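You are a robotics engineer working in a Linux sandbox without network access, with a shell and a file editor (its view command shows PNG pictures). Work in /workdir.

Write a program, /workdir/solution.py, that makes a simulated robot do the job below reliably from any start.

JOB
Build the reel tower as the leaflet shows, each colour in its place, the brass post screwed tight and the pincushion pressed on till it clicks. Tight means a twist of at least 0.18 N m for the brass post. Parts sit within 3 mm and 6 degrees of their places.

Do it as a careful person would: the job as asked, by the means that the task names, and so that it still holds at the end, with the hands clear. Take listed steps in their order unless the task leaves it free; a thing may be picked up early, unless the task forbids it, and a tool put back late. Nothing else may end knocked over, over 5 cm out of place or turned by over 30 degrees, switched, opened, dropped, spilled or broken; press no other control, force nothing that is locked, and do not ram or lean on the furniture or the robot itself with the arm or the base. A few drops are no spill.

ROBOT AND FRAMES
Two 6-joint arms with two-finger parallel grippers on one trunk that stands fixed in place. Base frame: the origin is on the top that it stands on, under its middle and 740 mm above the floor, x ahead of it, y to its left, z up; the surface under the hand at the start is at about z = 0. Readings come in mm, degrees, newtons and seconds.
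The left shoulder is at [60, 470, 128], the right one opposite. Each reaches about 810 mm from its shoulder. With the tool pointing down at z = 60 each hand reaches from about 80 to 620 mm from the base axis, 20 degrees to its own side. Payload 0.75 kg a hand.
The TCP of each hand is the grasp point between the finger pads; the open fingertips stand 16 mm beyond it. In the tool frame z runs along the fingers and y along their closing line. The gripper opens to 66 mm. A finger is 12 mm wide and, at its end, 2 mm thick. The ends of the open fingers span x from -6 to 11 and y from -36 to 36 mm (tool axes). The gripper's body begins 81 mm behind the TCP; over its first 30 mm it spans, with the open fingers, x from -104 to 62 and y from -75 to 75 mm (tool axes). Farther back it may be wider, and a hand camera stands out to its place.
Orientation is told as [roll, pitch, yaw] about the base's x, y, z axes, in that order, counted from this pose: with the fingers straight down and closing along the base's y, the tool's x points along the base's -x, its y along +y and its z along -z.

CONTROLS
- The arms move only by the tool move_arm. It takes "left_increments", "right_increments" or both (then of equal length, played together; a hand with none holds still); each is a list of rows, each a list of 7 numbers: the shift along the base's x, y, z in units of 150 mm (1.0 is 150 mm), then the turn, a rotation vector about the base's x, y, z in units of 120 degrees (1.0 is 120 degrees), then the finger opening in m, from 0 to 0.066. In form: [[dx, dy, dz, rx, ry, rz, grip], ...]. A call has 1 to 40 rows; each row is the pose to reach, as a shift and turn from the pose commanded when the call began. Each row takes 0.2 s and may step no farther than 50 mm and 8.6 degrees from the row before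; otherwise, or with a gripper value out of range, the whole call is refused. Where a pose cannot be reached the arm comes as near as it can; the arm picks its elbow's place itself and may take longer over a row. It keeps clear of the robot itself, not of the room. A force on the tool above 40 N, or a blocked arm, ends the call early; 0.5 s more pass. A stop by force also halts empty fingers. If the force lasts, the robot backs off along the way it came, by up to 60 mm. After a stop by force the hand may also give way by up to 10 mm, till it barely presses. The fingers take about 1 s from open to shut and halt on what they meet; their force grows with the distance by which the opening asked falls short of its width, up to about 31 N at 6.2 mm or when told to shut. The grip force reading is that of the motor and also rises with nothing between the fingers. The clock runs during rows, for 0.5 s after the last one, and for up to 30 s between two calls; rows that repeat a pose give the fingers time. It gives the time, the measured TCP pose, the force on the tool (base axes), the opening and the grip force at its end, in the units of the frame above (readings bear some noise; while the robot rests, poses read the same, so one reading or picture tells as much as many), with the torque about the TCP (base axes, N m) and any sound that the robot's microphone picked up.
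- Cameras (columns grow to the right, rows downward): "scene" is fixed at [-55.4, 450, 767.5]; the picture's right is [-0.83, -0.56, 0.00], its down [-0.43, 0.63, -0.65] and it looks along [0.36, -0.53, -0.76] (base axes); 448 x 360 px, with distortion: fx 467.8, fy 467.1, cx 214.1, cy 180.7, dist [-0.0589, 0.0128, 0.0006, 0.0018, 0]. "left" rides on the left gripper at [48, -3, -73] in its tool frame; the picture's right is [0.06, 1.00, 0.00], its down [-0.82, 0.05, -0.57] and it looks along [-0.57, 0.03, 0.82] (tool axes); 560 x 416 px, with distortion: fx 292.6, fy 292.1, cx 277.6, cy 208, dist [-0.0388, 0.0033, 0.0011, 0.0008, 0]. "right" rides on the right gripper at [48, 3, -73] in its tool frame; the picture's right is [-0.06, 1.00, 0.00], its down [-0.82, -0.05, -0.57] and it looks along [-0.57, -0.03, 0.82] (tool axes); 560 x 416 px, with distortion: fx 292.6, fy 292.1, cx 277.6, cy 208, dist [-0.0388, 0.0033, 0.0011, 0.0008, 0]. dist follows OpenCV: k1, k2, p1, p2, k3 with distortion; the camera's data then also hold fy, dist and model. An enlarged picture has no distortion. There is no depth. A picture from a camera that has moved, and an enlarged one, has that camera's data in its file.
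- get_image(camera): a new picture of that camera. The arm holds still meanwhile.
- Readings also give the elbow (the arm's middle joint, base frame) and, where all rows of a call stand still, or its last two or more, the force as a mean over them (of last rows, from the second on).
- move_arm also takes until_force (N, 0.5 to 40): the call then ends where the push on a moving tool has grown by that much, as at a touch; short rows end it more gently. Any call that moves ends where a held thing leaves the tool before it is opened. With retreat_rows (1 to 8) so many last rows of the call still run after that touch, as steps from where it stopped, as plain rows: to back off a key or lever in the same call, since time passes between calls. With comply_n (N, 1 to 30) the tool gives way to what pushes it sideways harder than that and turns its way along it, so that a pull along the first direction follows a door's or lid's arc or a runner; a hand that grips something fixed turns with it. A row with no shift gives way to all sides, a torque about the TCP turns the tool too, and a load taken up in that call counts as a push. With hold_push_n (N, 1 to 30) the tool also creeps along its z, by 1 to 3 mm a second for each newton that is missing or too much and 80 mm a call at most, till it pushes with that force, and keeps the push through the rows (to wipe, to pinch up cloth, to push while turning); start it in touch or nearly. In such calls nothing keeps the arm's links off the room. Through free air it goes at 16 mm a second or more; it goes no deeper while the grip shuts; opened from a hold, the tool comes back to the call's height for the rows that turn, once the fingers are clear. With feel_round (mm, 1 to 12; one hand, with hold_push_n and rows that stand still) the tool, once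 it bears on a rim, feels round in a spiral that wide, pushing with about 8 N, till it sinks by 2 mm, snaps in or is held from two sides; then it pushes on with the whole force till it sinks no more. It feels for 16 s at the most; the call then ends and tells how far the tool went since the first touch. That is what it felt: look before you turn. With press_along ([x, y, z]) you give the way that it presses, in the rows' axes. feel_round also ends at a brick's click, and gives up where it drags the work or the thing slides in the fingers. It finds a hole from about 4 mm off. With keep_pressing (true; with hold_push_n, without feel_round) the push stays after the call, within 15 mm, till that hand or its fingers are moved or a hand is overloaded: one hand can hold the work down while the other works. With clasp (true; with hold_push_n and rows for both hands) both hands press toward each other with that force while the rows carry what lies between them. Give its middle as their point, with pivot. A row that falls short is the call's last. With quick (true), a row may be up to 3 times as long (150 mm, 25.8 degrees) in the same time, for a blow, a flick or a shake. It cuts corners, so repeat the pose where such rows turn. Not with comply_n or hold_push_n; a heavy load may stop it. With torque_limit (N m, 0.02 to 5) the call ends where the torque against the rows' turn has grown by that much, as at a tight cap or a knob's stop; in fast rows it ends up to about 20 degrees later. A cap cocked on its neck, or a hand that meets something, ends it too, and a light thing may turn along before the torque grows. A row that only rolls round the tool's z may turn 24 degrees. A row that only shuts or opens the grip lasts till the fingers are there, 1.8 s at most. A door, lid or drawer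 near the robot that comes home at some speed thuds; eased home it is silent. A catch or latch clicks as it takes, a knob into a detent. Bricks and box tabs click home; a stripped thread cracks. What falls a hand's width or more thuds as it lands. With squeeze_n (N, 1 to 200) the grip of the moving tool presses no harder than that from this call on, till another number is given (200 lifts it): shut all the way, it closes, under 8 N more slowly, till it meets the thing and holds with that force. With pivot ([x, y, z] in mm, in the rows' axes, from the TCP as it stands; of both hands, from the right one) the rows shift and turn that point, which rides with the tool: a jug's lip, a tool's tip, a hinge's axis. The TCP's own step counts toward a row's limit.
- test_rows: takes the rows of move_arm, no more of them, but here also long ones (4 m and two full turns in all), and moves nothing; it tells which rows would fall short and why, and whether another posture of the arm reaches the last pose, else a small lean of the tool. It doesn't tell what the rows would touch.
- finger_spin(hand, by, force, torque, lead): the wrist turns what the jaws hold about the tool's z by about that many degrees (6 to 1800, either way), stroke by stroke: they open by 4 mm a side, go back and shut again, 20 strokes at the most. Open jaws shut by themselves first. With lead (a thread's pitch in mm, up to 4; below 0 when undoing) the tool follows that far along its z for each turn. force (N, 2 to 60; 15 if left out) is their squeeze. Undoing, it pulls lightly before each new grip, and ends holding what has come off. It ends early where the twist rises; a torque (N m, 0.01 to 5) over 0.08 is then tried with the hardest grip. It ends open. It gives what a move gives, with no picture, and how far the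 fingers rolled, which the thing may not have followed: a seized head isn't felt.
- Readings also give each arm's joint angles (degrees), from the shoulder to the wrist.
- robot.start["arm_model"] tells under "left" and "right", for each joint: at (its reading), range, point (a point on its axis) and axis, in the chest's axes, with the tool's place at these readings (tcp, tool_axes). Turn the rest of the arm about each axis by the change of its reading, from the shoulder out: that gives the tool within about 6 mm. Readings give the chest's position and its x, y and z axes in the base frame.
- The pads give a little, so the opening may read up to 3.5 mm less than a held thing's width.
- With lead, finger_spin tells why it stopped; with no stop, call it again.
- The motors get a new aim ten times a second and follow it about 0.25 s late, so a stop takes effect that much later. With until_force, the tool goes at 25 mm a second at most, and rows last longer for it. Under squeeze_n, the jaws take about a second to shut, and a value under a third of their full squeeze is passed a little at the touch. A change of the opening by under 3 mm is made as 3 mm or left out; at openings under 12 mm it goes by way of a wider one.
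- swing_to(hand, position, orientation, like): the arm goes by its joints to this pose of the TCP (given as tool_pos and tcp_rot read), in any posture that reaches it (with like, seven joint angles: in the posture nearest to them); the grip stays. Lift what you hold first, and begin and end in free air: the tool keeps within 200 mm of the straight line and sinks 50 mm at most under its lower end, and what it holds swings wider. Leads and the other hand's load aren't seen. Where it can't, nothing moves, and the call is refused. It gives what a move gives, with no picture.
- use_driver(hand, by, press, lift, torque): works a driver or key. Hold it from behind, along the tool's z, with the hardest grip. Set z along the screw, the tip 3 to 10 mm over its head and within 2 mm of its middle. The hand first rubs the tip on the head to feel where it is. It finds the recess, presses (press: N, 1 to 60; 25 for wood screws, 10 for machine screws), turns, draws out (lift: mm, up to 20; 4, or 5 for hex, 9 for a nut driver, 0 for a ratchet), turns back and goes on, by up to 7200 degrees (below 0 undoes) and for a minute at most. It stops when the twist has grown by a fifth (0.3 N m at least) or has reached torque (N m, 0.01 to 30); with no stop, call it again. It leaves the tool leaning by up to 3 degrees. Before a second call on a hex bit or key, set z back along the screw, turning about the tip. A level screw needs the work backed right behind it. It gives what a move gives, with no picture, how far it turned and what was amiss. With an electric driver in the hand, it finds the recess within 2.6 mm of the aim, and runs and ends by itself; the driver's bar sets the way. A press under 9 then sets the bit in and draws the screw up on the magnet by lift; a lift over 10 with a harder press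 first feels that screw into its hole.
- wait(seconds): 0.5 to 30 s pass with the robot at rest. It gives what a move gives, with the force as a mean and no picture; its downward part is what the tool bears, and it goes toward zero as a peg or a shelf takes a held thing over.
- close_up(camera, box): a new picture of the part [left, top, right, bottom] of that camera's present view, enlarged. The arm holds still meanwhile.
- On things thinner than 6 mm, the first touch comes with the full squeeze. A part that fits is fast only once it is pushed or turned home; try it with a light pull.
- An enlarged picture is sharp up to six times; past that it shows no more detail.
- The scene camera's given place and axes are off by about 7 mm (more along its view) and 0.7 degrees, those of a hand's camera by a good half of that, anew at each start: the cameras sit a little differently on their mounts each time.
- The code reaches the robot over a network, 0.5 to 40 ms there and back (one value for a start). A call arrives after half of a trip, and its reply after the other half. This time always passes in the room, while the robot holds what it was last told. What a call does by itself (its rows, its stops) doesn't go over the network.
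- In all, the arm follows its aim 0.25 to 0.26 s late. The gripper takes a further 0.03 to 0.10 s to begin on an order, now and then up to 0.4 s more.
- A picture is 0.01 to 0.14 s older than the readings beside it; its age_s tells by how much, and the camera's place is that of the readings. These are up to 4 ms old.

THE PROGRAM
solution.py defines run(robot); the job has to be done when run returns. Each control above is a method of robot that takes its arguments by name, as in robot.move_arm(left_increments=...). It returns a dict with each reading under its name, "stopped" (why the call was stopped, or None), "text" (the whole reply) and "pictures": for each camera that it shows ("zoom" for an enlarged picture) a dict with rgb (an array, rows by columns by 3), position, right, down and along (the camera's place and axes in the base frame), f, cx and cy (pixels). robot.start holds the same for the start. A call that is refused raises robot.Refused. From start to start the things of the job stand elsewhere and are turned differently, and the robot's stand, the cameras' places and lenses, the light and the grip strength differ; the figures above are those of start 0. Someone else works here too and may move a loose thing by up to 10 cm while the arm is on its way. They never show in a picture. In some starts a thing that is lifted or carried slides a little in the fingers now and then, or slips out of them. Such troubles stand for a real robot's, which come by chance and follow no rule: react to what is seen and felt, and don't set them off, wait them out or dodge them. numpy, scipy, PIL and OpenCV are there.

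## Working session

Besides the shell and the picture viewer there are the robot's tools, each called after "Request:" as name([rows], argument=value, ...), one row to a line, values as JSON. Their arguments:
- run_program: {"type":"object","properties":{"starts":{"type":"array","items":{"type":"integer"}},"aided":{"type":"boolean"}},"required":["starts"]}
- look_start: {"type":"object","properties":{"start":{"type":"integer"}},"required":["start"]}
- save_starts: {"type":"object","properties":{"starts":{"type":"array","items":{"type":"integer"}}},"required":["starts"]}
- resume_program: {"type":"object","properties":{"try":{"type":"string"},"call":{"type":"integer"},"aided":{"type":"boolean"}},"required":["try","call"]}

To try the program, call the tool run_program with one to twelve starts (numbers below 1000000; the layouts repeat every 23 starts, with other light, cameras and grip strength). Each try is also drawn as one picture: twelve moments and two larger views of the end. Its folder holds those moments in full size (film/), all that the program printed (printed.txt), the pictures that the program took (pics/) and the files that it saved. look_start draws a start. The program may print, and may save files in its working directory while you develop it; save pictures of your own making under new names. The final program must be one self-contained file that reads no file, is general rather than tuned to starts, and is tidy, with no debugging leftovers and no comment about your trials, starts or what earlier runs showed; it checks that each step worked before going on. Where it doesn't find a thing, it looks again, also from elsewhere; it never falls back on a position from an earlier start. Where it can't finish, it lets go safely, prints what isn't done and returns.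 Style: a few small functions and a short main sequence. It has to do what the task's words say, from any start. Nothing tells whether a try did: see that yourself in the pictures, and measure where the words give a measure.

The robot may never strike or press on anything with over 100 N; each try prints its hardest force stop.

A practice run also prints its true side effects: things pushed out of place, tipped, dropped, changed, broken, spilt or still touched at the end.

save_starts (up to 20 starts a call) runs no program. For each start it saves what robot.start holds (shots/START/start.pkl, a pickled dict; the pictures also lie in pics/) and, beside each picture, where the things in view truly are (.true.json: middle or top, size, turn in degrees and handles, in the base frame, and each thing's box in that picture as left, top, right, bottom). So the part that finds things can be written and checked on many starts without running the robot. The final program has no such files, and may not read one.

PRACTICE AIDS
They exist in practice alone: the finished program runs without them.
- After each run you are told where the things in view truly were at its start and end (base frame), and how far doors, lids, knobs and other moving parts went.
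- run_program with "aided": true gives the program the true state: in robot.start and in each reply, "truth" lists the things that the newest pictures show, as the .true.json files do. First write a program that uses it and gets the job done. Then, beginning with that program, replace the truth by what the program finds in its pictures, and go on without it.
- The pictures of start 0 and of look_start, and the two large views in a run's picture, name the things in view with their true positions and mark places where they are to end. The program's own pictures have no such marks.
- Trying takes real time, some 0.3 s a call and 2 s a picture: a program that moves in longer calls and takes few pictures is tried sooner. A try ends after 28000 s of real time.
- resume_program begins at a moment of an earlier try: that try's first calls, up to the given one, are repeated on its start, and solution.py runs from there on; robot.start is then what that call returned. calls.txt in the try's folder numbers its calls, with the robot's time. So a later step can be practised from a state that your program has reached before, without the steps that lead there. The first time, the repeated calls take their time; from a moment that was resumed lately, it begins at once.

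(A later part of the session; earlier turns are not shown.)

Request:
run_program(starts=[100,101,102,103,104,105,106,107,108,109,110,111], aided=true)

```text
start 100: the program ran to its end; ended at 1058 s after 913 calls; force stops 0; side effects: none; picture: runs/032_start100/film.png
truly, at the start (base frame, mm): reel peg middle [255.0, 200.0, 40.0], turned -90.0 degrees; silk reel middle [457.0, -153.0, 31.0], turned 124.0 degrees; reel peg middle [255.0, 152.0, 40.0], turned -90.0 degrees; silk reel middle [270.0, -463.0, 31.0], turned 11.0 degrees; reel peg middle [255.0, 104.0, 40.0], turned -90.0 degrees; silk reel middle [362.0, -504.0, 31.0], turned -26.0 degrees; reel peg middle [255.0, 56.0, 40.0], turned -90.0 degrees; silk reel middle [249.0, -364.0, 31.0], turned 39.0 degrees; reel peg middle [310.0, 200.0, 40.0], turned -90.0 degrees; silk reel middle [186.0, -214.0, 31.0], turned 81.0 degrees; reel peg middle [310.0, 152.0, 40.0], turned -90.0 degrees; silk reel middle [407.0, -369.0, 31.0], turned -10.0 degrees; reel peg middle [310.0, 104.0, 40.0], turned -90.0 degrees; silk reel middle [200.0, -366.0, 31.0], turned -64.0 degrees; reel peg middle [310.0, 56.0, 40.0], turned -90.0 degrees; silk reel middle [408.0, -247.0, 31.0], turned -59.0 degrees
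truly, at the end (base frame, mm): silk reel middle [247.0, -81.0, 55.0], turned 154.0 degrees; reel peg middle [367.0, -120.0, 50.0], turned -121.0 degrees; silk reel middle [321.0, -56.0, 55.0], turned 72.0 degrees; reel peg middle [321.0, -183.0, 50.0], turned -123.0 degrees; silk reel middle [368.0, -119.0, 55.0], turned 34.0 degrees; reel peg middle [337.0, -120.0, 142.0], turned 27.0 degrees; silk reel middle [322.0, -183.0, 55.0], turned 56.0 degrees; reel peg middle [246.0, -80.0, 50.0], turned -108.0 degrees; silk reel middle [246.0, -159.0, 55.0], turned 81.0 degrees; reel peg middle [246.0, -159.0, 50.0], turned -105.0 degrees; silk reel middle [283.0, -86.0, 144.0], turned 93.0 degrees; reel peg middle [283.0, -87.0, 142.0], turned -106.0 degrees; silk reel middle [338.0, -119.0, 144.0], turned -96.0 degrees; silk reel middle [283.0, -151.0, 144.0], turned -31.0 degrees; tower column middle [300.0, -120.0, 78.0], turned 150.0 degrees; upper tier middle [310.0, -119.0, 115.0], turned -90.0 degrees
Trying again: the brass post is not where it was.
The tower is built.

start 101: the program ran to its end; ended at 1057 s after 853 calls; force stops 0; side effects: none; picture: runs/032_start101/film.png
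truly, at the start (base frame, mm): silk reel middle [486.0, -217.0, 31.0], turned 179.0 degrees; reel peg middle [255.0, 252.0, 40.0], turned -90.0 degrees; silk reel middle [221.0, -301.0, 31.0], turned -173.0 degrees; reel peg middle [255.0, 204.0, 40.0], turned -90.0 degrees; silk reel middle [333.0, -424.0, 22.0], turned 177.0 degrees; reel peg middle [255.0, 156.0, 40.0], turned -90.0 degrees; silk reel middle [244.0, 106.0, 31.0], turned 45.0 degrees; reel peg middle [310.0, 300.0, 40.0], turned -90.0 degrees; silk reel middle [128.0, -302.0, 13.0], turned -95.0 degrees; reel peg middle [310.0, 252.0, 40.0], turned -90.0 degrees; silk reel middle [489.0, -301.0, 31.0], turned 131.0 degrees; reel peg middle [310.0, 204.0, 40.0], turned -90.0 degrees; silk reel middle [192.0, -370.0, 31.0], turned 77.0 degrees; reel peg middle [310.0, 156.0, 40.0], turned -90.0 degrees; silk reel middle [420.0, -33.0, 31.0], turned 46.0 degrees; tower column middle [436.0, 115.0, 67.0], turned 151.0 degrees
truly, at the end (base frame, mm): reel peg middle [321.0, 44.0, 50.0], turned -101.0 degrees; silk reel middle [247.0, 20.0, 55.0], turned 164.0 degrees; reel peg middle [367.0, -20.0, 50.0], turned -92.0 degrees; silk reel middle [321.0, 45.0, 55.0], turned -159.0 degrees; silk reel middle [368.0, -19.0, 55.0], turned -138.0 degrees; reel peg middle [337.0, -20.0, 142.0], turned -38.0 degrees; silk reel middle [321.0, -83.0, 55.0], turned 30.0 degrees; reel peg middle [246.0, 20.0, 50.0], turned -120.0 degrees; silk reel middle [246.0, -60.0, 55.0], turned 105.0 degrees; silk reel middle [282.0, 13.0, 144.0], turned -139.0 degrees; reel peg middle [282.0, 12.0, 142.0], turned -108.0 degrees; silk reel middle [338.0, -20.0, 144.0], turned -178.0 degrees; silk reel middle [281.0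, -51.0, 144.0], turned -29.0 degrees; tower column middle [300.0, -20.0, 78.0], turned 152.0 degrees; upper tier middle [295.0, -28.0, 115.0], turned 150.0 degrees; brass post middle [300.0, -20.0, 152.0], turned 106.0 degrees
The tower is built.

start 102: the program ran to its end; ended at 1030 s after 848 calls; force stops 0; side effects: none; picture: runs/032_start102/film.png
truly, at the start (base frame, mm): reel peg middle [255.0, 200.0, 40.0], turned -90.0 degrees; silk reel middle [474.0, -81.0, 31.0], turned -29.0 degrees; reel peg middle [255.0, 152.0, 40.0], turned -90.0 degrees; reel peg middle [255.0, 104.0, 40.0], turned -90.0 degrees; silk reel middle [401.0, -407.0, 31.0], turned -115.0 degrees; reel peg middle [255.0, 56.0, 40.0], turned -90.0 degrees; silk reel middle [232.0, -351.0, 31.0], turned 25.0 degrees; reel peg middle [310.0, 200.0, 40.0], turned -90.0 degrees; silk reel middle [243.0, -245.0, 31.0], turned -142.0 degrees; reel peg middle [310.0, 152.0, 40.0], turned -90.0 degrees; silk reel middle [364.0, -351.0, 31.0], turned 126.0 degrees; reel peg middle [310.0, 104.0, 40.0], turned -90.0 degrees; silk reel middle [143.0, -201.0, 22.0], turned -51.0 degrees; reel peg middle [310.0, 56.0, 40.0], turned -90.0 degrees; silk reel middle [416.0, -123.0, 31.0], turned -87.0 degrees; tower column middle [492.0, 104.0, 67.0], turned -16.0 degrees
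truly, at the end (base frame, mm): reel peg middle [321.0, -56.0, 50.0], turned -105.0 degrees; silk reel middle [247.0, -79.0, 55.0], turned -14.0 degrees; reel peg middle [367.0, -120.0, 50.0], turned -127.0 degrees; silk reel middle [322.0, -55.0, 55.0], turned 23.0 degrees; reel peg middle [321.0, -183.0, 50.0], turned -105.0 degrees; silk reel middle [367.0, -120.0, 55.0], turned -86.0 degrees; reel peg middle [338.0, -120.0, 142.0], turned 13.0 degrees; silk reel middle [321.0, -183.0, 55.0], turned 69.0 degrees; reel peg middle [247.0, -80.0, 50.0], turned -121.0 degrees; silk reel middle [246.0, -160.0, 55.0], turned -128.0 degrees; reel peg middle [246.0, -159.0, 50.0], turned 11.0 degrees; silk reel middle [284.0, -87.0, 144.0], turned -131.0 degrees; reel peg middle [283.0, -87.0, 142.0], turned -92.0 degrees; silk reel middle [338.0, -121.0, 144.0], turned -127.0 degrees; reel peg middle [282.0, -151.0, 142.0], turned -88.0 degrees; silk reel middle [282.0, -150.0, 144.0], turned -178.0 degrees
The tower is built.

start 103: the program ran to its end; ended at 1084 s after 915 calls; force stops 0; side effects: none; picture: runs/032_start103/film.png
truly, at the start (base frame, mm): reel peg middle [255.0, 300.0, 40.0], turned -90.0 degrees; silk reel middle [495.0, -139.0, 31.0], turned 44.0 degrees; reel peg middle [255.0, 252.0, 40.0], turned -90.0 degrees; silk reel middle [181.0, -107.0, 31.0], turned -22.0 degrees; reel peg middle [255.0, 204.0, 40.0], turned -90.0 degrees; silk reel middle [369.0, -438.0, 13.0], turned 177.0 degrees; reel peg middle [255.0, 156.0, 40.0], turned -90.0 degrees; silk reel middle [235.0, -288.0, 31.0], turned -14.0 degrees; reel peg middle [310.0, 300.0, 40.0], turned -90.0 degrees; silk reel middle [186.0, -369.0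, 31.0], turned -82.0 degrees; reel peg middle [310.0, 252.0, 40.0], turned -90.0 degrees; silk reel middle [397.0, -330.0, 31.0], turned 91.0 degrees; reel peg middle [310.0, 204.0, 40.0], turned -90.0 degrees; silk reel middle [213.0, -216.0, 31.0], turned 33.0 degrees; reel peg middle [310.0, 156.0, 40.0], turned -90.0 degrees; silk reel middle [317.0, 119.0, 31.0], turned -75.0 degrees
truly, at the end (base frame, mm): silk reel middle [246.0, 21.0, 55.0], turned 29.0 degrees; reel peg middle [367.0, -20.0, 50.0], turned -45.0 degrees; silk reel middle [322.0, 43.0, 55.0], turned -9.0 degrees; reel peg middle [321.0, -83.0, 50.0], turned -79.0 degrees; silk reel middle [367.0, -20.0, 55.0], turned 88.0 degrees; reel peg middle [338.0, -22.0, 142.0], turned -34.0 degrees; silk reel middle [321.0, -83.0, 55.0], turned 1.0 degrees; silk reel middle [247.0, -59.0, 55.0], turned -37.0 degrees; silk reel middle [284.0, 13.0, 144.0], turned -179.0 degrees; reel peg middle [284.0, 13.0, 142.0], turned -105.0 degrees; silk reel middle [338.0, -22.0, 144.0], turned -27.0 degrees; silk reel middle [281.0, -50.0, 144.0], turned -136.0 degrees; tower column middle [300.0, -20.0, 78.0], turned 149.0 degrees; upper tier middle [310.0, -20.0, 115.0], turned -93.0 degrees; brass post middle [300.0, -20.0, 152.0], turned -11.0 degrees; tower pincushion middle [300.0, -20.0, 190.0], turned 34.0 degrees
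The tower is built.

start 104: the program ran to its end; ended at 1006 s after 837 calls; force stops 0; side effects: none; picture: runs/032_start104/film.png
truly, at the start (base frame, mm): reel peg middle [255.0, 200.0, 40.0], turned -90.0 degrees; silk reel middle [315.0, -328.0, 31.0], turned -90.0 degrees; reel peg middle [255.0, 152.0, 40.0], turned -90.0 degrees; silk reel middle [149.0, -316.0, 13.0], turned -89.0 degrees; reel peg middle [255.0, 104.0, 40.0], turned -90.0 degrees; silk reel middle [369.0, -382.0, 31.0], turned -115.0 degrees; reel peg middle [255.0, 56.0, 40.0], turned -90.0 degrees; silk reel middle [248.0, -249.0, 31.0], turned -54.0 degrees; reel peg middle [310.0, 200.0, 40.0], turned -90.0 degrees; silk reel middle [207.0, -349.0, 31.0], turned 98.0 degrees; reel peg middle [310.0, 152.0, 40.0], turned -90.0 degrees; silk reel middle [467.0, -405.0, 31.0], turned -107.0 degrees; reel peg middle [310.0, 104.0, 40.0], turned -90.0 degrees; silk reel middle [184.0, -408.0, 31.0], turned 8.0 degrees; reel peg middle [310.0, 56.0, 40.0], turned -90.0 degrees; silk reel middle [432.0, -133.0, 31.0], turned 149.0 degrees
truly, at the end (base frame, mm): reel peg middle [321.0, -56.0, 50.0], turned -90.0 degrees; silk reel middle [246.0, -79.0, 55.0], turned -78.0 degrees; reel peg middle [367.0, -120.0, 50.0], turned -125.0 degrees; silk reel middle [321.0, -57.0, 55.0], turned -141.0 degrees; silk reel middle [366.0, -119.0, 55.0], turned -87.0 degrees; reel peg middle [338.0, -120.0, 142.0], turned 37.0 degrees; silk reel middle [320.0, -184.0, 55.0], turned -59.0 degrees; silk reel middle [246.0, -158.0, 55.0], turned 109.0 degrees; silk reel middle [283.0, -86.0, 144.0], turned 42.0 degrees; reel peg middle [283.0, -86.0, 142.0],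 turned 152.0 degrees; silk reel middle [338.0, -120.0, 144.0], turned -39.0 degrees; silk reel middle [281.0, -150.0, 144.0], turned 86.0 degrees; tower column middle [300.0, -119.0, 78.0], turned -91.0 degrees; upper tier middle [296.0, -111.0, 115.0], turned 28.0 degrees; brass post middle [300.0, -119.0, 152.0], turned 158.0 degrees; tower pincushion middle [300.0, -119.0, 190.0], turned -9.0 degrees
Trying again: the red reel is not where it was.
The tower is built.

start 105: the program ran to its end; ended at 1210 s after 1000 calls; force stops 0; side effects: none; picture: runs/032_start105/film.png
truly, at the start (base frame, mm): reel peg middle [255.0, 200.0, 40.0], turned -90.0 degrees; silk reel middle [492.0, -145.0, 31.0], turned -63.0 degrees; reel peg middle [255.0, 152.0, 40.0], turned -90.0 degrees; silk reel middle [221.0, -503.0, 31.0], turned 82.0 degrees; reel peg middle [255.0, 104.0, 40.0], turned -90.0 degrees; silk reel middle [386.0, -549.0, 13.0], turned 1.0 degrees; reel peg middle [255.0, 56.0, 40.0], turned -90.0 degrees; silk reel middle [206.0, -400.0, 31.0], turned -107.0 degrees; reel peg middle [310.0, 200.0, 40.0], turned -90.0 degrees; reel peg middle [310.0, 152.0, 40.0], turned -90.0 degrees; silk reel middle [358.0, -441.0, 31.0], turned 155.0 degrees; reel peg middle [310.0, 104.0, 40.0], turned -90.0 degrees; silk reel middle [162.0, -124.0, 22.0], turned 5.0 degrees; reel peg middle [310.0, 56.0, 40.0], turned -90.0 degrees; silk reel middle [461.0, -339.0, 31.0], turned 97.0 degrees; tower column middle [423.0, -261.0, 67.0], turned 104.0 degrees
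truly, at the end (base frame, mm): reel peg middle [321.0, -56.0, 50.0], turned -92.0 degrees; silk reel middle [245.0, -80.0, 55.0], turned -94.0 degrees; reel peg middle [367.0, -120.0, 50.0], turned -122.0 degrees; silk reel middle [320.0, -56.0, 55.0], turned 139.0 degrees; silk reel middle [367.0, -119.0, 55.0], turned 46.0 degrees; reel peg middle [337.0, -121.0, 142.0], turned 33.0 degrees; silk reel middle [320.0, -183.0, 55.0], turned -89.0 degrees; reel peg middle [246.0, -80.0, 50.0], turned -102.0 degrees; silk reel middle [246.0, -159.0, 55.0], turned -14.0 degrees; reel peg middle [246.0, -159.0, 50.0], turned 9.0 degrees; silk reel middle [282.0, -86.0, 144.0], turned -101.0 degrees; reel peg middle [282.0, -87.0, 142.0], turned -118.0 degrees; silk reel middle [338.0, -121.0, 144.0], turned -54.0 degrees; silk reel middle [281.0, -150.0, 144.0], turned 140.0 degrees; tower column middle [300.0, -119.0, 78.0], turned 150.0 degrees; upper tier middle [296.0, -111.0, 115.0], turned 28.0 degrees
Trying again: the green reel is not where it was.
The tower is built.

start 106: the program ran to its end; ended at 1052 s after 851 calls; force stops 0; side effects: none; picture: runs/032_start106/film.png
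truly, at the start (base frame, mm): reel peg middle [255.0, 200.0, 40.0], turned -90.0 degrees; silk reel middle [366.0, -296.0, 31.0], turned -24.0 degrees; reel peg middle [255.0, 152.0, 40.0], turned -90.0 degrees; silk reel middle [227.0, -461.0, 31.0], turned 78.0 degrees; reel peg middle [255.0, 104.0, 40.0], turned -90.0 degrees; silk reel middle [317.0, -495.0, 31.0], turned -143.0 degrees; reel peg middle [255.0, 56.0, 40.0], turned -90.0 degrees; silk reel middle [32.0, -176.0, 22.0], turned -145.0 degrees; reel peg middle [310.0, 200.0, 40.0], turned -90.0 degrees; silk reel middle [223.0, -243.0, 31.0], turned 109.0 degrees; reel peg middle [310.0, 152.0, 40.0], turned -90.0 degrees; silk reel middle [385.0, -363.0, 31.0], turned 73.0 degrees; reel peg middle [310.0, 104.0, 40.0], turned -90.0 degrees; silk reel middle [209.0, -309.0, 31.0], turned 50.0 degrees; reel peg middle [310.0, 56.0, 40.0], turned -90.0 degrees; silk reel middle [436.0, -74.0, 31.0], turned 28.0 degrees
truly, at the end (base frame, mm): reel peg middle [321.0, -56.0, 50.0], turned -105.0 degrees; silk reel middle [247.0, -80.0, 55.0], turned 6.0 degrees; reel peg middle [367.0, -120.0, 50.0], turned -125.0 degrees; silk reel middle [321.0, -56.0, 55.0], turned 138.0 degrees; silk reel middle [367.0, -120.0, 55.0], turned -95.0 degrees; reel peg middle [337.0, -120.0, 142.0], turned 15.0 degrees; silk reel middle [321.0, -182.0, 55.0], turned 170.0 degrees; silk reel middle [246.0, -160.0, 55.0], turned 147.0 degrees; silk reel middle [282.0, -87.0, 144.0], turned 178.0 degrees; reel peg middle [282.0, -87.0, 142.0], turned -91.0 degrees; silk reel middle [337.0, -121.0, 144.0], turned 5.0 degrees; reel peg middle [282.0, -151.0, 142.0], turned -91.0 degrees; silk reel middle [282.0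, -151.0, 144.0], turned 57.0 degrees; tower column middle [301.0, -119.0, 78.0], turned 150.0 degrees; upper tier middle [295.0, -127.0, 115.0], turned 149.0 degrees; brass post middle [301.0, -119.0, 152.0], turned 155.0 degrees
Trying again: the blue reel is not where it was.
Trying again: the column cannot be lined up with its seat.
The tower is built.

start 107: the program ran to its end; ended at 946 s after 751 calls; force stops 0; side effects: none; picture: runs/032_start107/film.png
truly, at the start (base frame, mm): reel peg middle [255.0, 250.0, 40.0], turned -90.0 degrees; silk reel middle [444.0, -66.0, 31.0], turned -13.0 degrees; reel peg middle [255.0, 202.0, 40.0], turned -90.0 degrees; silk reel middle [134.0, -283.0, 13.0], turned -98.0 degrees; reel peg middle [255.0, 154.0, 40.0], turned -90.0 degrees; silk reel middle [363.0, -430.0, 31.0], turned 42.0 degrees; reel peg middle [255.0, 106.0, 40.0], turned -90.0 degrees; silk reel middle [180.0, -379.0, 31.0], turned 9.0 degrees; reel peg middle [310.0, 250.0, 40.0], turned -90.0 degrees; silk reel middle [272.0, -289.0, 31.0], turned 180.0 degrees; reel peg middle [310.0, 202.0, 40.0], turned -90.0 degrees; silk reel middle [454.0, -353.0, 31.0], turned -102.0 degrees; reel peg middle [310.0, 154.0, 40.0], turned -90.0 degrees; silk reel middle [130.0, -215.0, 13.0], turned -97.0 degrees; reel peg middle [310.0, 106.0, 40.0], turned -90.0 degrees; silk reel middle [474.0, -190.0, 31.0], turned 4.0 degrees
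truly, at the end (base frame, mm): reel peg middle [321.0, -6.0, 50.0], turned -102.0 degrees; silk reel middle [246.0, -29.0, 55.0], turned -12.0 degrees; reel peg middle [367.0, -70.0, 50.0], turned -78.0 degrees; silk reel middle [322.0, -6.0, 55.0], turned 45.0 degrees; reel peg middle [321.0, -133.0, 50.0], turned -102.0 degrees; silk reel middle [367.0, -70.0, 55.0], turned 87.0 degrees; reel peg middle [337.0, -69.0, 142.0], turned -14.0 degrees; silk reel middle [321.0, -133.0, 55.0], turned 24.0 degrees; reel peg middle [246.0, -30.0, 50.0], turned -105.0 degrees; silk reel middle [245.0, -109.0, 55.0], turned -165.0 degrees; reel peg middle [246.0, -109.0, 50.0], turned -93.0 degrees; silk reel middle [282.0, -37.0, 144.0], turned 3.0 degrees; reel peg middle [282.0, -37.0, 142.0], turned -105.0 degrees; silk reel middle [338.0, -69.0, 144.0], turned 46.0 degrees; silk reel middle [282.0, -102.0, 144.0], turned 19.0 degrees; tower column middle [300.0, -69.0, 78.0], turned 32.0 degrees
The tower is built.

start 108: the program ran to its end; ended at 1098 s after 908 calls; force stops 0; side effects: none; picture: runs/032_start108/film.png
truly, at the start (base frame, mm): reel peg middle [255.0, 200.0, 40.0], turned -90.0 degrees; silk reel middle [458.0, -12.0, 31.0], turned 136.0 degrees; reel peg middle [255.0, 152.0, 40.0], turned -90.0 degrees; silk reel middle [215.0, -377.0, 31.0], turned -29.0 degrees; reel peg middle [255.0, 104.0, 40.0], turned -90.0 degrees; silk reel middle [355.0, -544.0, 13.0], turned 180.0 degrees; reel peg middle [255.0, 56.0, 40.0], turned -90.0 degrees; silk reel middle [146.0, -73.0, 22.0], turned 20.0 degrees; reel peg middle [310.0, 200.0, 40.0], turned -90.0 degrees; silk reel middle [162.0, -185.0, 22.0], turned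 -17.0 degrees; reel peg middle [310.0, 152.0, 40.0], turned -90.0 degrees; silk reel middle [332.0, -348.0, 31.0], turned 54.0 degrees; reel peg middle [310.0, 104.0, 40.0], turned -90.0 degrees; silk reel middle [42.0, -227.0, 22.0], turned -123.0 degrees; reel peg middle [310.0, 56.0, 40.0], turned -90.0 degrees; tower column middle [491.0, -180.0, 67.0], turned -76.0 degrees
truly, at the end (base frame, mm): silk reel middle [247.0, -80.0, 55.0], turned 151.0 degrees; reel peg middle [367.0, -120.0, 50.0], turned -123.0 degrees; silk reel middle [321.0, -56.0, 55.0], turned 1.0 degrees; silk reel middle [368.0, -119.0, 55.0], turned -56.0 degrees; reel peg middle [338.0, -120.0, 142.0], turned 1.0 degrees; silk reel middle [322.0, -183.0, 55.0], turned -10.0 degrees; silk reel middle [247.0, -160.0, 55.0], turned -32.0 degrees; reel peg middle [246.0, -159.0, 50.0], turned 12.0 degrees; silk reel middle [282.0, -87.0, 144.0], turned 145.0 degrees; reel peg middle [282.0, -87.0, 142.0], turned -104.0 degrees; silk reel middle [338.0, -119.0, 144.0], turned 118.0 degrees; reel peg middle [282.0, -152.0, 142.0], turned -90.0 degrees; silk reel middle [283.0, -151.0, 144.0], turned 98.0 degrees; tower column middle [301.0, -120.0, 78.0], turned -90.0 degrees; upper tier middle [296.0, -128.0, 115.0], turned 150.0 degrees; brass post middle [301.0, -120.0, 152.0], turned 44.0 degrees
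Trying again: the yellow reel cannot be lined up with its seat.
The tower is built.

start 109: the program ran to its end; ended at 1064 s after 872 calls; force stops 0; side effects: none; picture: runs/032_start109/film.png
truly, at the start (base frame, mm): reel peg middle [255.0, 200.0, 40.0], turned -90.0 degrees; silk reel middle [344.0, -282.0, 31.0], turned 100.0 degrees; reel peg middle [255.0, 152.0, 40.0], turned -90.0 degrees; silk reel middle [229.0, -492.0, 31.0], turned 14.0 degrees; reel peg middle [255.0, 104.0, 40.0], turned -90.0 degrees; silk reel middle [461.0, -409.0, 31.0], turned -64.0 degrees; reel peg middle [255.0, 56.0, 40.0], turned -90.0 degrees; silk reel middle [194.0, -325.0, 31.0], turned 141.0 degrees; reel peg middle [310.0, 200.0, 40.0], turned -90.0 degrees; silk reel middle [249.0, -255.0, 31.0], turned 56.0 degrees; reel peg middle [310.0, 152.0, 40.0], turned -90.0 degrees; silk reel middle [376.0, -507.0, 31.0], turned 176.0 degrees; reel peg middle [310.0, 104.0, 40.0], turned -90.0 degrees; silk reel middle [66.0, -301.0, 22.0], turned -99.0 degrees; reel peg middle [310.0, 56.0, 40.0], turned -90.0 degrees; silk reel middle [466.0, -281.0, 31.0], turned -124.0 degrees
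truly, at the end (base frame, mm): reel peg middle [321.0, -56.0, 50.0], turned -91.0 degrees; silk reel middle [246.0, -80.0, 55.0], turned 129.0 degrees; reel peg middle [367.0, -120.0, 50.0], turned -119.0 degrees; silk reel middle [321.0, -56.0, 55.0], turned 88.0 degrees; silk reel middle [367.0, -120.0, 55.0], turned -20.0 degrees; reel peg middle [338.0, -120.0, 142.0], turned 26.0 degrees; silk reel middle [322.0, -183.0, 55.0], turned 140.0 degrees; silk reel middle [246.0, -158.0, 55.0], turned 71.0 degrees; reel peg middle [246.0, -159.0, 50.0], turned 14.0 degrees; silk reel middle [282.0, -86.0, 144.0], turned -51.0 degrees; reel peg middle [282.0, -86.0, 142.0], turned -97.0 degrees; silk reel middle [338.0, -119.0, 144.0], turned 139.0 degrees; reel peg middle [281.0, -151.0, 142.0], turned -92.0 degrees; silk reel middle [282.0, -151.0, 144.0], turned -97.0 degrees; tower column middle [300.0, -119.0, 78.0], turned -90.0 degrees; upper tier middle [310.0, -119.0, 115.0], turned -91.0 degrees
The tower is built.

start 110: the program ran to its end; ended at 1200 s after 969 calls; force stops 0; side effects: none; picture: runs/032_start110/film.png
truly, at the start (base frame, mm): silk reel middle [315.0, -228.0, 31.0], turned -90.0 degrees; silk reel middle [185.0, -340.0, 31.0], turned 175.0 degrees; silk reel middle [317.0, -284.0, 31.0], turned -76.0 degrees; silk reel middle [206.0, -262.0, 31.0], turned 23.0 degrees; silk reel middle [255.0, -344.0, 31.0], turned -90.0 degrees; silk reel middle [287.0, -442.0, 13.0], turned -2.0 degrees; silk reel middle [183.0, -443.0, 13.0], turned 172.0 degrees; silk reel middle [470.0, -96.0, 31.0], turned -13.0 degrees; tower column middle [497.0, 49.0, 67.0], turned 18.0 degrees; upper tier middle [384.0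, 325.0, 16.0], turned 16.0 degrees; brass post middle [458.0, -223.0, 22.0], turned 46.0 degrees; tower pincushion middle [406.0, -387.0, 25.0], turned -24.0 degrees
truly, at the end (base frame, mm): reel peg middle [321.0, 44.0, 50.0], turned -101.0 degrees; silk reel middle [247.0, 21.0, 55.0], turned -60.0 degrees; reel peg middle [367.0, -20.0, 50.0], turned -92.0 degrees; silk reel middle [321.0, 45.0, 55.0], turned -50.0 degrees; silk reel middle [368.0, -19.0, 55.0], turned -76.0 degrees; reel peg middle [338.0, -20.0, 142.0], turned -28.0 degrees; silk reel middle [321.0, -84.0, 55.0], turned 22.0 degrees; reel peg middle [246.0, 20.0, 50.0], turned -126.0 degrees; silk reel middle [246.0, -59.0, 55.0], turned -60.0 degrees; reel peg middle [246.0, -59.0, 50.0], turned -103.0 degrees; silk reel middle [282.0, 12.0, 144.0], turned 180.0 degrees; reel peg middle [283.0, 12.0, 142.0], turned -110.0 degrees; silk reel middle [338.0, -20.0, 144.0], turned -115.0 degrees; silk reel middle [282.0, -51.0, 144.0], turned 2.0 degrees; upper tier middle [296.0, -12.0, 115.0], turned 29.0 degrees; brass post middle [301.0, -20.0, 152.0], turned -37.0 degrees
Trying again: the right arm was stopped: stopped in row 3 (right hand): the held thing left the tool; the commanded pose is now the measured one.
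The tower is built.

start 111: the program ran to its end; ended at 1024 s after 835 calls; force stops 0; side effects: none; picture: runs/032_start111/film.png
truly, at the start (base frame, mm): silk reel middle [448.0, -115.0, 31.0], turned 51.0 degrees; silk reel middle [161.0, -143.0, 22.0], turned -88.0 degrees; silk reel middle [330.0, -502.0, 31.0], turned 93.0 degrees; silk reel middle [198.0, -473.0, 31.0], turned 12.0 degrees; reel peg middle [310.0, 200.0, 40.0], turned -90.0 degrees; silk reel middle [250.0, -345.0, 31.0], turned 164.0 degrees; reel peg middle [310.0, 152.0, 40.0], turned -90.0 degrees; silk reel middle [320.0, -433.0, 31.0], turned -163.0 degrees; reel peg middle [310.0, 104.0, 40.0], turned -90.0 degrees; silk reel middle [262.0, -244.0, 31.0], turned -127.0 degrees; reel peg middle [310.0, 56.0, 40.0], turned -90.0 degrees; silk reel middle [355.0, -245.0, 31.0], turned -22.0 degrees; tower column middle [405.0, -240.0, 67.0], turned -112.0 degrees; upper tier middle [444.0, 164.0, 16.0], turned 94.0 degrees; brass post middle [427.0, -173.0, 22.0], turned -13.0 degrees; tower pincushion middle [466.0, -382.0, 25.0], turned 58.0 degrees
truly, at the end (base frame, mm): reel peg middle [321.0, -56.0, 50.0], turned -101.0 degrees; silk reel middle [246.0, -80.0, 55.0], turned 66.0 degrees; reel peg middle [368.0, -120.0, 50.0], turned -124.0 degrees; silk reel middle [321.0, -57.0, 55.0], turned -104.0 degrees; reel peg middle [321.0, -184.0, 50.0], turned -124.0 degrees; silk reel middle [368.0, -120.0, 55.0], turned 150.0 degrees; reel peg middle [338.0, -120.0, 142.0], turned 15.0 degrees; silk reel middle [321.0, -184.0, 55.0], turned 60.0 degrees; silk reel middle [246.0, -160.0, 55.0], turned -165.0 degrees; reel peg middle [246.0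, -159.0, 50.0], turned 11.0 degrees; silk reel middle [282.0, -86.0, 144.0], turned -58.0 degrees; reel peg middle [283.0, -87.0, 142.0], turned -107.0 degrees; silk reel middle [338.0, -120.0, 144.0], turned 111.0 degrees; reel peg middle [282.0, -151.0, 142.0], turned -94.0 degrees; silk reel middle [282.0, -151.0, 144.0], turned 7.0 degrees; tower column middle [300.0, -119.0, 78.0], turned -91.0 degrees
The tower is built.
```

```bash
cd /workdir && grep truth runs/032_*/dev.txt; grep "   back" runs/032_*/dev.txt | cut -c1-200; grep TROUBLE runs/032_*/dev.txt | cut -c1-200; cat dev/t7.py; OMP_NUM_THREADS=1 python3 dev/t7.py 032
```

```text
runs/032_start100/dev.txt:   truth before {'tower column': 148.0} 16.9
runs/032_start100/dev.txt:   truth after {'tower column': 151.0} 14.5
runs/032_start101/dev.txt:   truth before {'tower column': 148.0, 'upper tier': 146.0} 20.4
runs/032_start101/dev.txt:   truth after {'tower column': 151.0, 'upper tier': 149.0} 17.9
runs/032_start102/dev.txt:   truth before {'tower column': -92.0} 21.4
runs/032_start102/dev.txt:   truth after {'tower column': -89.0} 18.6
runs/032_start103/dev.txt:   truth before {'tower column': 148.0, 'upper tier': -94.0} 38.5
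runs/032_start103/dev.txt:   truth after {'tower column': 151.0, 'upper tier': -91.0} 35.9
runs/032_start104/dev.txt:   truth before {'tower column': -92.0} 18.9
runs/032_start104/dev.txt:   truth after {'tower column': -89.0} 16.3
runs/032_start105/dev.txt:   truth before {'tower column': 148.0, 'upper tier': 27.0, 'brass post': 108.0} 13.4
runs/032_start105/dev.txt:   truth after {'tower column': 151.0, 'upper tier': 29.0, 'brass post': 111.0} 10.8
runs/032_start106/dev.txt:   truth before {'tower column': 148.0} 21.0
runs/032_start106/dev.txt:   truth after {'tower column': 151.0} 18.7
runs/032_start107/dev.txt:   truth before {'tower column': 28.0} 25.3
runs/032_start107/dev.txt:   truth after {'tower column': 31.0, 'upper tier': 149.0} 22.5
runs/032_start108/dev.txt:   truth before {'tower column': -92.0} 10.4
runs/032_start108/dev.txt:   truth after {'tower column': -89.0} 7.7
runs/032_start109/dev.txt:   truth before {'tower column': -92.0, 'upper tier': -93.0} 13.0
runs/032_start109/dev.txt:   truth after {'tower column': -90.0, 'upper tier': -91.0} 10.5
runs/032_start110/dev.txt:   truth before {'tower column': 28.0, 'upper tier': 27.0, 'brass post': -38.0} 22.8
runs/032_start110/dev.txt:   truth after {'tower column': 30.0, 'upper tier': 29.0, 'brass post': -36.0} 20.6
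runs/032_start111/dev.txt:   truth before {'tower column': -92.0, 'upper tier': 28.0, 'brass post': 107.0} 16.1
runs/032_start111/dev.txt:   truth after {'tower column': -89.0, 'upper tier': 31.0, 'brass post': 110.0} 13.5
runs/032_start100/dev.txt:   back [-0.07, 0.04, -0.05] # 672 t 815.6 F [2.6, 3.1, 0.1] w 25.4 10.2  
runs/032_start101/dev.txt:   back [-0.01, 0.07, -0.03] # 629 t 799.2 F [0.3, 1.3, 0.4] w 25.4 11.4  
runs/032_start102/dev.txt:   back [-0.03, 0.06, -0.04] # 589 t 763.4 F [0.9, 1.7, 0.1] w 25.5 10.0  
runs/032_start103/dev.txt:   back [0.15, -0.08, -0.02] # 677 t 823.3 F [-1.3, -2.8, 0.6] w 25.5 10.5  
runs/032_start104/dev.txt:   back [0.09, -0.1, -0.02] # 593 t 759.6 F [-3.5, -3.5, 0.9] w 25.4 11.0  
runs/032_start105/dev.txt:   back [0.09, -0.06, -0.04] # 750 t 950.2 F [0.8, 2.4, -0.1] w 25.5 9.4  
runs/032_start106/dev.txt:   back [0.12, -0.05, -0.02] # 642 t 831.8 F [-1.0, -1.3, 0.9] w 25.4 9.4  
runs/032_start107/dev.txt:   back [-0.01, -0.06, -0.02] # 536 t 710.6 F [-1.8, -1.8, 0.3] w 25.5 10.4  
runs/032_start108/dev.txt:   back [0.11, 0.09, 0.0] # 678 t 845.6 F [0.6, -0.1, 0.2] w 25.4 9.4  
runs/032_start109/dev.txt:   back [0.0, -0.05, 0.03] # 654 t 826.0 F [-0.5, -0.3, 0.2] w 25.4 9.6  
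runs/032_start110/dev.txt:   back [0.27, -0.03, -0.03] # 647 t 841.6 F [-3.9, -4.8, -5.7] w 25.5 9.4  
runs/032_start111/dev.txt:   back [-0.13, 0.16, -0.01] # 612 t 788.6 F [0.4, 2.0, 0.0] w 25.5 9.9  
runs/032_start100/dev.txt:TROUBLE the brass post is not where it was
runs/032_start104/dev.txt:TROUBLE the red reel is not where it was
runs/032_start105/dev.txt:TROUBLE the green reel is not where it was
runs/032_start106/dev.txt:TROUBLE the blue reel is not where it was
runs/032_start106/dev.txt:TROUBLE the column cannot be lined up with its seat
runs/032_start108/dev.txt:TROUBLE the yellow reel cannot be lined up with its seat
runs/032_start110/dev.txt:TROUBLE the right arm was stopped: stopped in row 3 (right hand): the held thing left the tool; the commanded pose is now the measured one
import sys,glob,pickle,numpy as np
for d in sum([sorted(glob.glob(f'runs/{r}_*')) for r in sys.argv[1:]],[]):
    F=pickle.load(open(d+'/fits.pkl','rb'));yaw=lambda T:np.degrees(np.arctan2(T[1,0],T[0,0]))
    f0=[f for f in F if f[1]=='foot'][0];y0=yaw(f0[3]);o=[];last=''
    for k,f in enumerate(F):
        if f[1] in('tier','column') and f[4][2,3]>(100 if f[1]=='tier' else 15) and np.linalg.norm(f[4][:2,3]-f0[3][:2,3])<10:
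            nxt=F[min(k+1,len(F)-1)][1];tag='c' if f[1]=='column' else {'peg':'p','bra':'B','pin':'C','col':'T','tie':'T'}.get(nxt[:3],'r') if nxt!='pink reel' else 'r'
            o.append(f'{tag}{(yaw(f[4])-y0+60)%120-60:.1f}')
    print(d[5:],' '.join(o))
032_start100 c-0.2 c-1.4 c-1.6 T-1.4 B-1.4 B-1.3 c-1.6 p-0.2 p-1.2 p-0.1 p0.4 r-0.0 r0.2 r0.1
032_start101 c-1.2 c-0.3 c-0.1 T-1.2 c0.0 T-0.0 B0.0 B0.2 c0.0 p-1.3 p-1.6 p-0.5 r-0.5 r-0.2 r-0.0
032_start102 c0.8 c-0.1 c-1.1 T-0.9 B-0.9 B-0.9 c-1.1 p-0.6 p0.4 p0.7 p-1.2 p-2.0 r-1.4 r-1.1 r-1.2
032_start103 c0.2 c0.6 T-1.0 c0.0 T-0.1 B-0.0 B0.1 c0.0 p-1.3 p-2.0 p-0.9 p-2.4 r-0.3 r-1.4 r-1.7
032_start104 c-0.7 c-0.8 c-0.9 T-0.8 B-0.6 B-0.6 c-0.9 p-0.5 p0.0 p0.7 r-0.1 r0.1 r-1.6 r-0.2
032_start105 c2.0 c0.6 c-0.3 T-0.4 B-0.3 B-0.3 c-0.3 p-0.7 p-0.4 p-1.2 p-0.8 p-1.5 r-1.7 r-1.6 r-1.1
032_start106 c2.5 c0.6 c-0.5 c-0.9 T-1.2 B-1.1 B-1.2 c-0.9 p0.2 p0.3 p-0.1 r-0.4 r-0.3 r-0.3
032_start107 c-0.9 c0.9 c0.2 T0.3 B0.0 B0.1 c0.2 p-0.7 p0.1 p-0.4 r-0.0 r0.2 r0.5
032_start108 c1.3 c0.0 c1.3 T1.4 B1.5 B1.5 c1.3 p0.6 p1.2 p1.2 p1.0 r-0.3 r0.2 r0.2
032_start109 c1.7 c-0.0 c-1.5 c-1.2 T-0.9 B-0.9 B-1.0 c-1.2 p-0.8 p-0.8 p0.4 r-0.9 r-0.8 r-0.2
032_start110 c0.6 c1.1 c0.0 T-0.1 B0.0 B-0.0 c0.0 p-0.5 p-0.4 p-0.2 r-0.6 r0.3 r-0.5
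032_start111 c-0.6 c0.1 c-0.5 T-0.4 B-0.3 B-0.2 c-0.5 p0.4 p-0.4 p0.4 r-0.1 r0.2 r0.4
```

```bash
cd /workdir && cat dev/sec.sh; dev/sec.sh runs/032_start106 '== column' 45 220; echo ------; grep -n -B14 -A22 "TROUBLE" runs/032_start110/dev.txt | cut -c1-220; grep -il thud runs/032_*/dev.txt runs/032_*/calls.txt runs/032_*/printed.txt; cat dev/stat.py | head -30
```

```text
#!/bin/bash
# usage: sec.sh rundir 'start pattern' nlines width ; runs of fits of one part are folded to first and last
grep -v '^    line\|twist\|tenon' runs/$1/dev.txt | awk -v p="$2" '$0~p{f=1} f' | awk '{k=($1~/^v[0-9]+$/)? $2 $3 $4 $5 $6 : ""; sub(/[0-9]\.[0-9].*/,"",k); if(k!=""&&k==l){n++;h=$0}else{if(n>1)print "  ..."n-1" more"; if(n)print h; n=0; print}; l=k}' | head -${3:-40} | sed -E 's/ +/ /g; s/\[ /[/g; s/peg for the/peg/; s/-0\. /0 /g; s/-0\.\]/0]/; s/ t [0-9.]+ F/ F/; s/, / /g; s/ reel//' | cut -c1-${4:-150}
------
333-   v147 white reel 0.79 [0.2 0.  0.2 0.3 0.3 0.2]
334-   v148 peg for the white reel 0.88 [ 0.2  0.4 -0.1  0.1  0.1  0. ]
335-    line [-0.71 -0.75] 3.7
336-    line [-0.21  0.79] 2.7
337-    line [-0.34 -0.32] 2.9
338-   push 0 sunk 8.2 off [ 0.6  0.8 -8.2] # 764 t 974.8 F [-3.4, -5.5, -2.5] w 24.9 33.4  
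339-   home 0 left 0.8 # 765 t 976.7 F [2.1, 3.5, 6.9] w 24.9 33.0  
340-   v149 white reel 0.88 [ 0.  -0.   0.1 -0.  -0.1 -0. ]
341-   v150 white reel 0.94 [ 0.4  0.3  1.2  0.2 -0.1  0. ]
342-== pink reel try 0 # 773 t 983.0 cpu 80
343-   v151,v152 inspect pink reel 0.53 [ 0.6 -1.2  4.6 -3.6  0.6 -1.5]
344-  plan  pink reel 39.6 right 90 [ -0.  -3. 144.   9.  69.   4.] [  59.    0.  130.    0.   50. -122.] at [ 185. -442.   15.] [0.14 0.99 0.07]
345-   v153 pink reel 0.91 [ 0.2 -1.2 -0.2 -2.3  0.4 -0.8]
346-   gripped # 795 t 1009.9 F [-0.4, -0.1, 2.1] w 43.5 32.9  
347:TROUBLE the right arm was stopped: stopped in row 3 (right hand): the held thing left the tool; the commanded pose is now the measured one
348-== purple reel try 0 # 801 t 1016.3 cpu 95
349-   found pink reel 0.52 [ 185. -436.   20.] [0.19 0.97 0.13]
350-   v154,v155 inspect purple reel 0.60 [ 0.6 -0.2  4.1  0.1 -0.   0. ]
351-  plan  purple reel 24.0 right 54 [ 34.   8. 134. -31.  66. -31.] [ 83.  38.  62. -53.  91. 104.] at [ 289. -442.   15.] [ 0.04  1.   -0.01]
352-   v156 purple reel 0.98 [-0.9 -0.9 -1.2  0.7 -0.   0.2]
353-   gripped # 818 t 1036.7 F [2.0, 1.7, 0.1] w 24.4 33.0  
354-   v157 tier 0.88 [ 0.2 -0.1 -0.7  0.   0.1  0.3]
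355-   v158 purple reel 0.86 [ 4.1 -0.1 -0.6 -1.2 -4.6 -0.5]
356-   v159 peg for the purple reel 0.95 [ 0.2  0.6 -0.1 -0.1  0.3  0. ]
357-    line [-1.01  0.63] 2.0
358-    line [-0.38  0.24] 1.6
359-   push 0 sunk 6.5 off [ 0.5  0.7 -6.5] # 827 t 1049.7 F [-0.6, -1.9, 1.8] w 24.1 33.0  
360-   home 0 left -0.2 # 828 t 1051.7 F [-0.7, 3.1, 6.4] w 24.1 33.2  
361-   v160 purple reel 1.00 [ 0.1  0.   0.   0.1 -0.1  0. ]
362-   v161 purple reel 0.95 [-0.1 -0.4  0.2  0.1 -0.7  0. ]
363-== pink reel try 1 # 836 t 1057.8 cpu 99
364-   v162,v163 inspect pink reel 0.47 [ 0.6 -0.8 -2.7 -3.   0.6 -0.3]
365-  plan  pink reel 41.2 right 90 [ -1.  -3. 144.  10.  69.   5.] [  59.    0.  130.    1.   51. -123.] at [ 186. -437.   16.] [0.2  0.98 0.08]
366-   v164 pink reel 0.92 [ 0.4 -1.  -0.6 -2.7  0.6 -0.8]
367-   gripped # 884 t 1090.2 F [4.8, 0.2, 7.0] w 43.5 32.6  
368-   v165 pink reel 0.71 [  0.   -0.3   1.2   4.8 -33.   -0.4]
369-   home 2 left 1.5 # 892 t 1103.8 F [0.0, -2.0, 14.7] w 43.5 32.6  
import sys,glob,re,collections
S=collections.defaultdict(list);P=[];TW=[]
for f in sorted(sum([glob.glob(f'/workdir/runs/{r}_*/dev.txt') for r in sys.argv[1:]],[])):
    st=f.split('start')[1].split('/')[0];cur=None;txt=open(f).read()
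    for sec in txt.split('\n== ')[1:]:
        name=sec.split(' try')[0];k='peg' if name.startswith('peg') else 'reel' if name.endswith('reel') else name
        if re.search('white|pink|purple',name): k='tier '+k
        n=len(re.findall('push 0 sunk',sec))
        if n: S[k].append((n,st))
        if k=='pincushion': P+=[(st,m) for m in re.findall(r'press (\d+) .*snap',sec)]+[(st,'other') for m in re.findall(r'(?:home|push) \d+ .*snap',sec)]
        if k=='brass post':
            t=re.findall(r'twist ([-0-9.]+)',sec)
            if t: TW.append((st,t[-2:],len(re.findall('stroke at',sec))))
for k,v in S.items(): print(k,len(v),sorted(collections.Counter(n for n,_ in v).items()),[s for n,s in v if n>2])
print(P);print(TW)grep: runs/runs/032_start106/dev.txt: No such file or directory
```

```bash
cd /workdir && dev/sec.sh 032_start106 '== column' 40 200; echo -----; sed -n 369,400p runs/032_start110/dev.txt | cut -c1-200; python3 dev/stat.py 032
```

```text
== column try 0 # 429 t 517.7 cpu 49
 v108,v109 inspect column 0.44 [0.4 0.2 1.4 0.2 -0.1 62.7]
 plan column 5.2 left 24 [48. 37. 62. -12. 60. 38.] [66. 44. 47. 6. 65. -8.] at [489. 56. 67.] [0. 0 1.]
 v110 column 0.71 [-0.4 0.1 -0.8 0.1 0.2 27.4]
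 gripped # 439 F [-4.4 5.9 0.6] w 26.7 32.7 
 v111 foot 1.00 [0.1 0.2 -0.2 0. 0. 0. ]
 v112 column 0.72 [0 0. 0.2 0.1 0.3 1. ]
TROUBLE the column cannot be lined up with its seat
 v113 column 0.82 [-0.2 0.1 0. 0.1 0.1 0.8]
 home 2 left -0.0 # 452 F [0.0 -1.5 4.9] w 26.7 32.5 
== column try 1 # 455 t 557.3 cpu 57
 v114,v115 inspect column 0.60 [2. 1.1 0.3 0. 0. -1.6]
 plan column 2.2 right 12 [58. 35. 62. 4. 74. -2.] [57. 11. 99. -6. 65. 46.] at [342. 16. 67.] [0. 0 1.]
 v116 column 0.80 [0.2 0.1 0 0. 0 -2.5]
 gripped # 465 F [0.7 2.0 4.2] w 26.5 33.1 
 v117 foot 0.99 [0.3 0.2 -0.2 0. 0 0 ]
 v118 column 0.81 [0.6 0.3 0. 0.4 -0.1 2.3]
 push 0 sunk 6.3 off [-1.2 -0.9 -6.3] # 472 F [-1.2 -1.1 0.6] w 26.5 32.6 
 home 0 left 0.2 # 473 F [4.2 5.5 0.5] w 26.5 33.1 
 v119 column 0.81 [0.4 0.3 0 0.1 -0.2 0.6]
 v120 column 0.78 [0.3 0.3 0.3 0.1 0.1 -0.5]
== tier try 0 # 481 t 589.2 cpu 62
 v121,v122 inspect tier 0.76 [0.2 0.3 0.3 -0.2 -0.1 0.1]
 plan tier 13.0 left 24 [49. 7. 124. -20. 50. 122.] [69. 35. 60. -2. 61. 12.] at [335. 282. 15.] [0 0.17 0.99]
 v123 tier 1.00 [0.1 -0.5 0.1 0. 0.1 0. ]
 gripped # 492 F [0.4 -1.1 6.0] w 29.4 33.6 
 v124 foot 0.98 [0 0.1 -0.6 0. 0 0. ]
 v125 tier 0.89 [0.1 -0.3 -0.3 -0.3 -0.4 0.1]
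 v126 column 0.71 [0.4 0.3 0.3 0.2 0.1 -0.9]
 push 0 sunk 5.5 off [0.4 0.7 -5.5] # 500 F [0.1 0.3 0.6] w 29.4 33.0 
 home 0 left 0.3 # 501 F [4.4 -10.2 1.7] w 29.4 32.7 
 v127 tier 0.93 [0. -0.1 0. -0.1 0. -0.1]
 v128 tier 0.89 [-0.6 0 0.4 -0.2 -0.1 -0.2]
== brass post try 0 # 509 t 624.0 cpu 63
 v129,v130 inspect brass post 0.71 [0.5 1.1 -1.6 0.3 -0.6 0. ]
 plan brass post 40.6 right 90 [29. 28. 90. 3. 62. -1.] [-3. 2. 128. 3. 53. -148.] at [482. -213. 20.] [0.86 0.51 0.08]
 v131 brass post 0.95 [-0.3 -0.3 1.1 0 0.1 -0.1]
 gripped # 522 F [1.6 0.9 5.5] w 21.3 33.6 
 v132 brass post 0.92 [0. 0. -0.4 0. 0.1 -0.4]
 home 2 left -1.3 # 530 F [2.2 0.1 1.5] w 21.3 33.3 
-----
   home 2 left 1.5 # 892 t 1103.8 F [0.0, -2.0, 14.7] w 43.5 32.6  
== pink reel try 2 # 895 t 1106.6 cpu 120
   v166,v167 inspect pink reel 0.69 [ 2.4 -2.4  1.  -0.4 -0.  -0.3]
  plan  pink reel 18.0 right 54 [ 36.  -7. 151.  65.  33.  69.] [  40.   44.   52.   52.  100. -102.] at [ 216. -223.   23.] [ 0.05 -1.    0.01]
   v168 pink reel 0.95 [ 2.1 -0.9 -0.2 -0.1 -0.  -0.1]
   gripped # 907 t 1124.9 F [-0.3, -1.9, 1.8] w 24.4 32.9  
   v169 tier 0.91 [ 0.4  0.8 -0.  -0.1  0.  -0.5]
   v170 pink reel 0.78 [-1.6 -2.6 -0.2  0.2  1.2 -0.7]
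   v171 peg for the pink reel 0.96 [-0.3 -0.4  0.4  0.3  0.1  0. ]
    line [-0.3  0.9] 1.3
    line [-0.09 -0.46] 4.0
   push 0 sunk 7.4 off [ 0.6  1.5 -7.4] # 917 t 1138.9 F [-4.2, -3.2, -0.3] w 24.4 32.4  
   home 0 left 1.5 # 918 t 1140.8 F [8.2, 6.5, 1.5] w 24.4 32.8  
   home 5 left 1.0 # 919 t 1141.6 F [9.1, 7.2, 4.6] w 24.4 33.1  
   v172 pink reel 0.98 [-0.1  0.1 -0.2 -0.3 -1.2 -0.1]
   v173 pink reel 0.93 [ 1.3  0.6  0.6 -0.   0.2  0. ]
== pincushion try 0 # 927 t 1148.1 cpu 123
   v174,v175 inspect pincushion 0.66 [ 1.   0.5  0.3  0.9 -1.2  0. ]
  plan  pincushion 8.1 right 12 [   8.   14.  112.   12.   60. -132.] [62. 22. 67. -0. 80.  4.] at [ 408. -385.   27.] [-0.03 -0.01  1.  ]
   v176 pincushion 0.91 [-0.4 -0.9 -0.5  0.2  2.3  0.1]
   gripped # 938 t 1166.0 F [3.8, -0.4, 9.1] w 36.0 32.5  
   v177 pincushion 0.84 [0.6 0.5 0.9 1.  0.9 0.3]
   v178 brass post 0.88 [-0.1  0.2 -0.3 -0.1  0.2 -0. ]
   v179 pincushion 0.82 [ 0.   0.1 -0.7 -0.3  0.2 -0. ]
    line [-0.83 -0.87] 3.5
    line [0.33 1.17] 3.5
    line [0.53 0.72] 3.6
    line [-0.05 -0.25] 4.7
   push 0 sunk 6.5 off [ 0.7  0.8 -6.5] # 951 t 1180.7 F [-2.3, -2.3, 1.1] w 36.0 31.9  
   home 0 left -1.1 # 952 t 1181.4 F [4.7, 8.9, 2.7] w 36.0 32.0  
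   v180 pincushion 0.85 [ 0.3  0.4  0.7  2.2 -1.4  0. ]
   v181 pincushion 0.94 [ 0.1  0.7  2.1  1.  -0.5  0. ]
peg 60 [(1, 59), (2, 1)] []
reel 60 [(1, 60)] []
column 12 [(1, 12)] []
tier 12 [(1, 12)] []
brass post 12 [(1, 12)] []
tier peg 36 [(1, 30), (2, 5), (3, 1)] ['102']
tier reel 36 [(1, 35), (2, 1)] []
pincushion 12 [(1, 12)] []
[('100', '25'), ('101', '20'), ('102', '30'), ('103', '20'), ('104', '25'), ('105', '25'), ('106', '25'), ('107', '25'), ('108', '25'), ('109', '25'), ('110', '25'), ('111', '25')]
[('100', ['0.3', '0.3'], 6), ('101', ['0.28', '0.3'], 6), ('102', ['0.28', '0.35'], 6), ('103', ['0.29', '0.32'], 6), ('104', ['0.28', '0.35'], 6), ('105', ['0.3', '0.32'], 6), ('106', ['0.28', '0.34'], 6), ('107', ['0.31', '0.32'], 6), ('108', ['0.29', '0.31'], 6), ('109', ['0.3', '0.32'], 6), ('110', ['0.29', '0.3'], 6), ('111', ['0.3', '0.29'], 6)]
```

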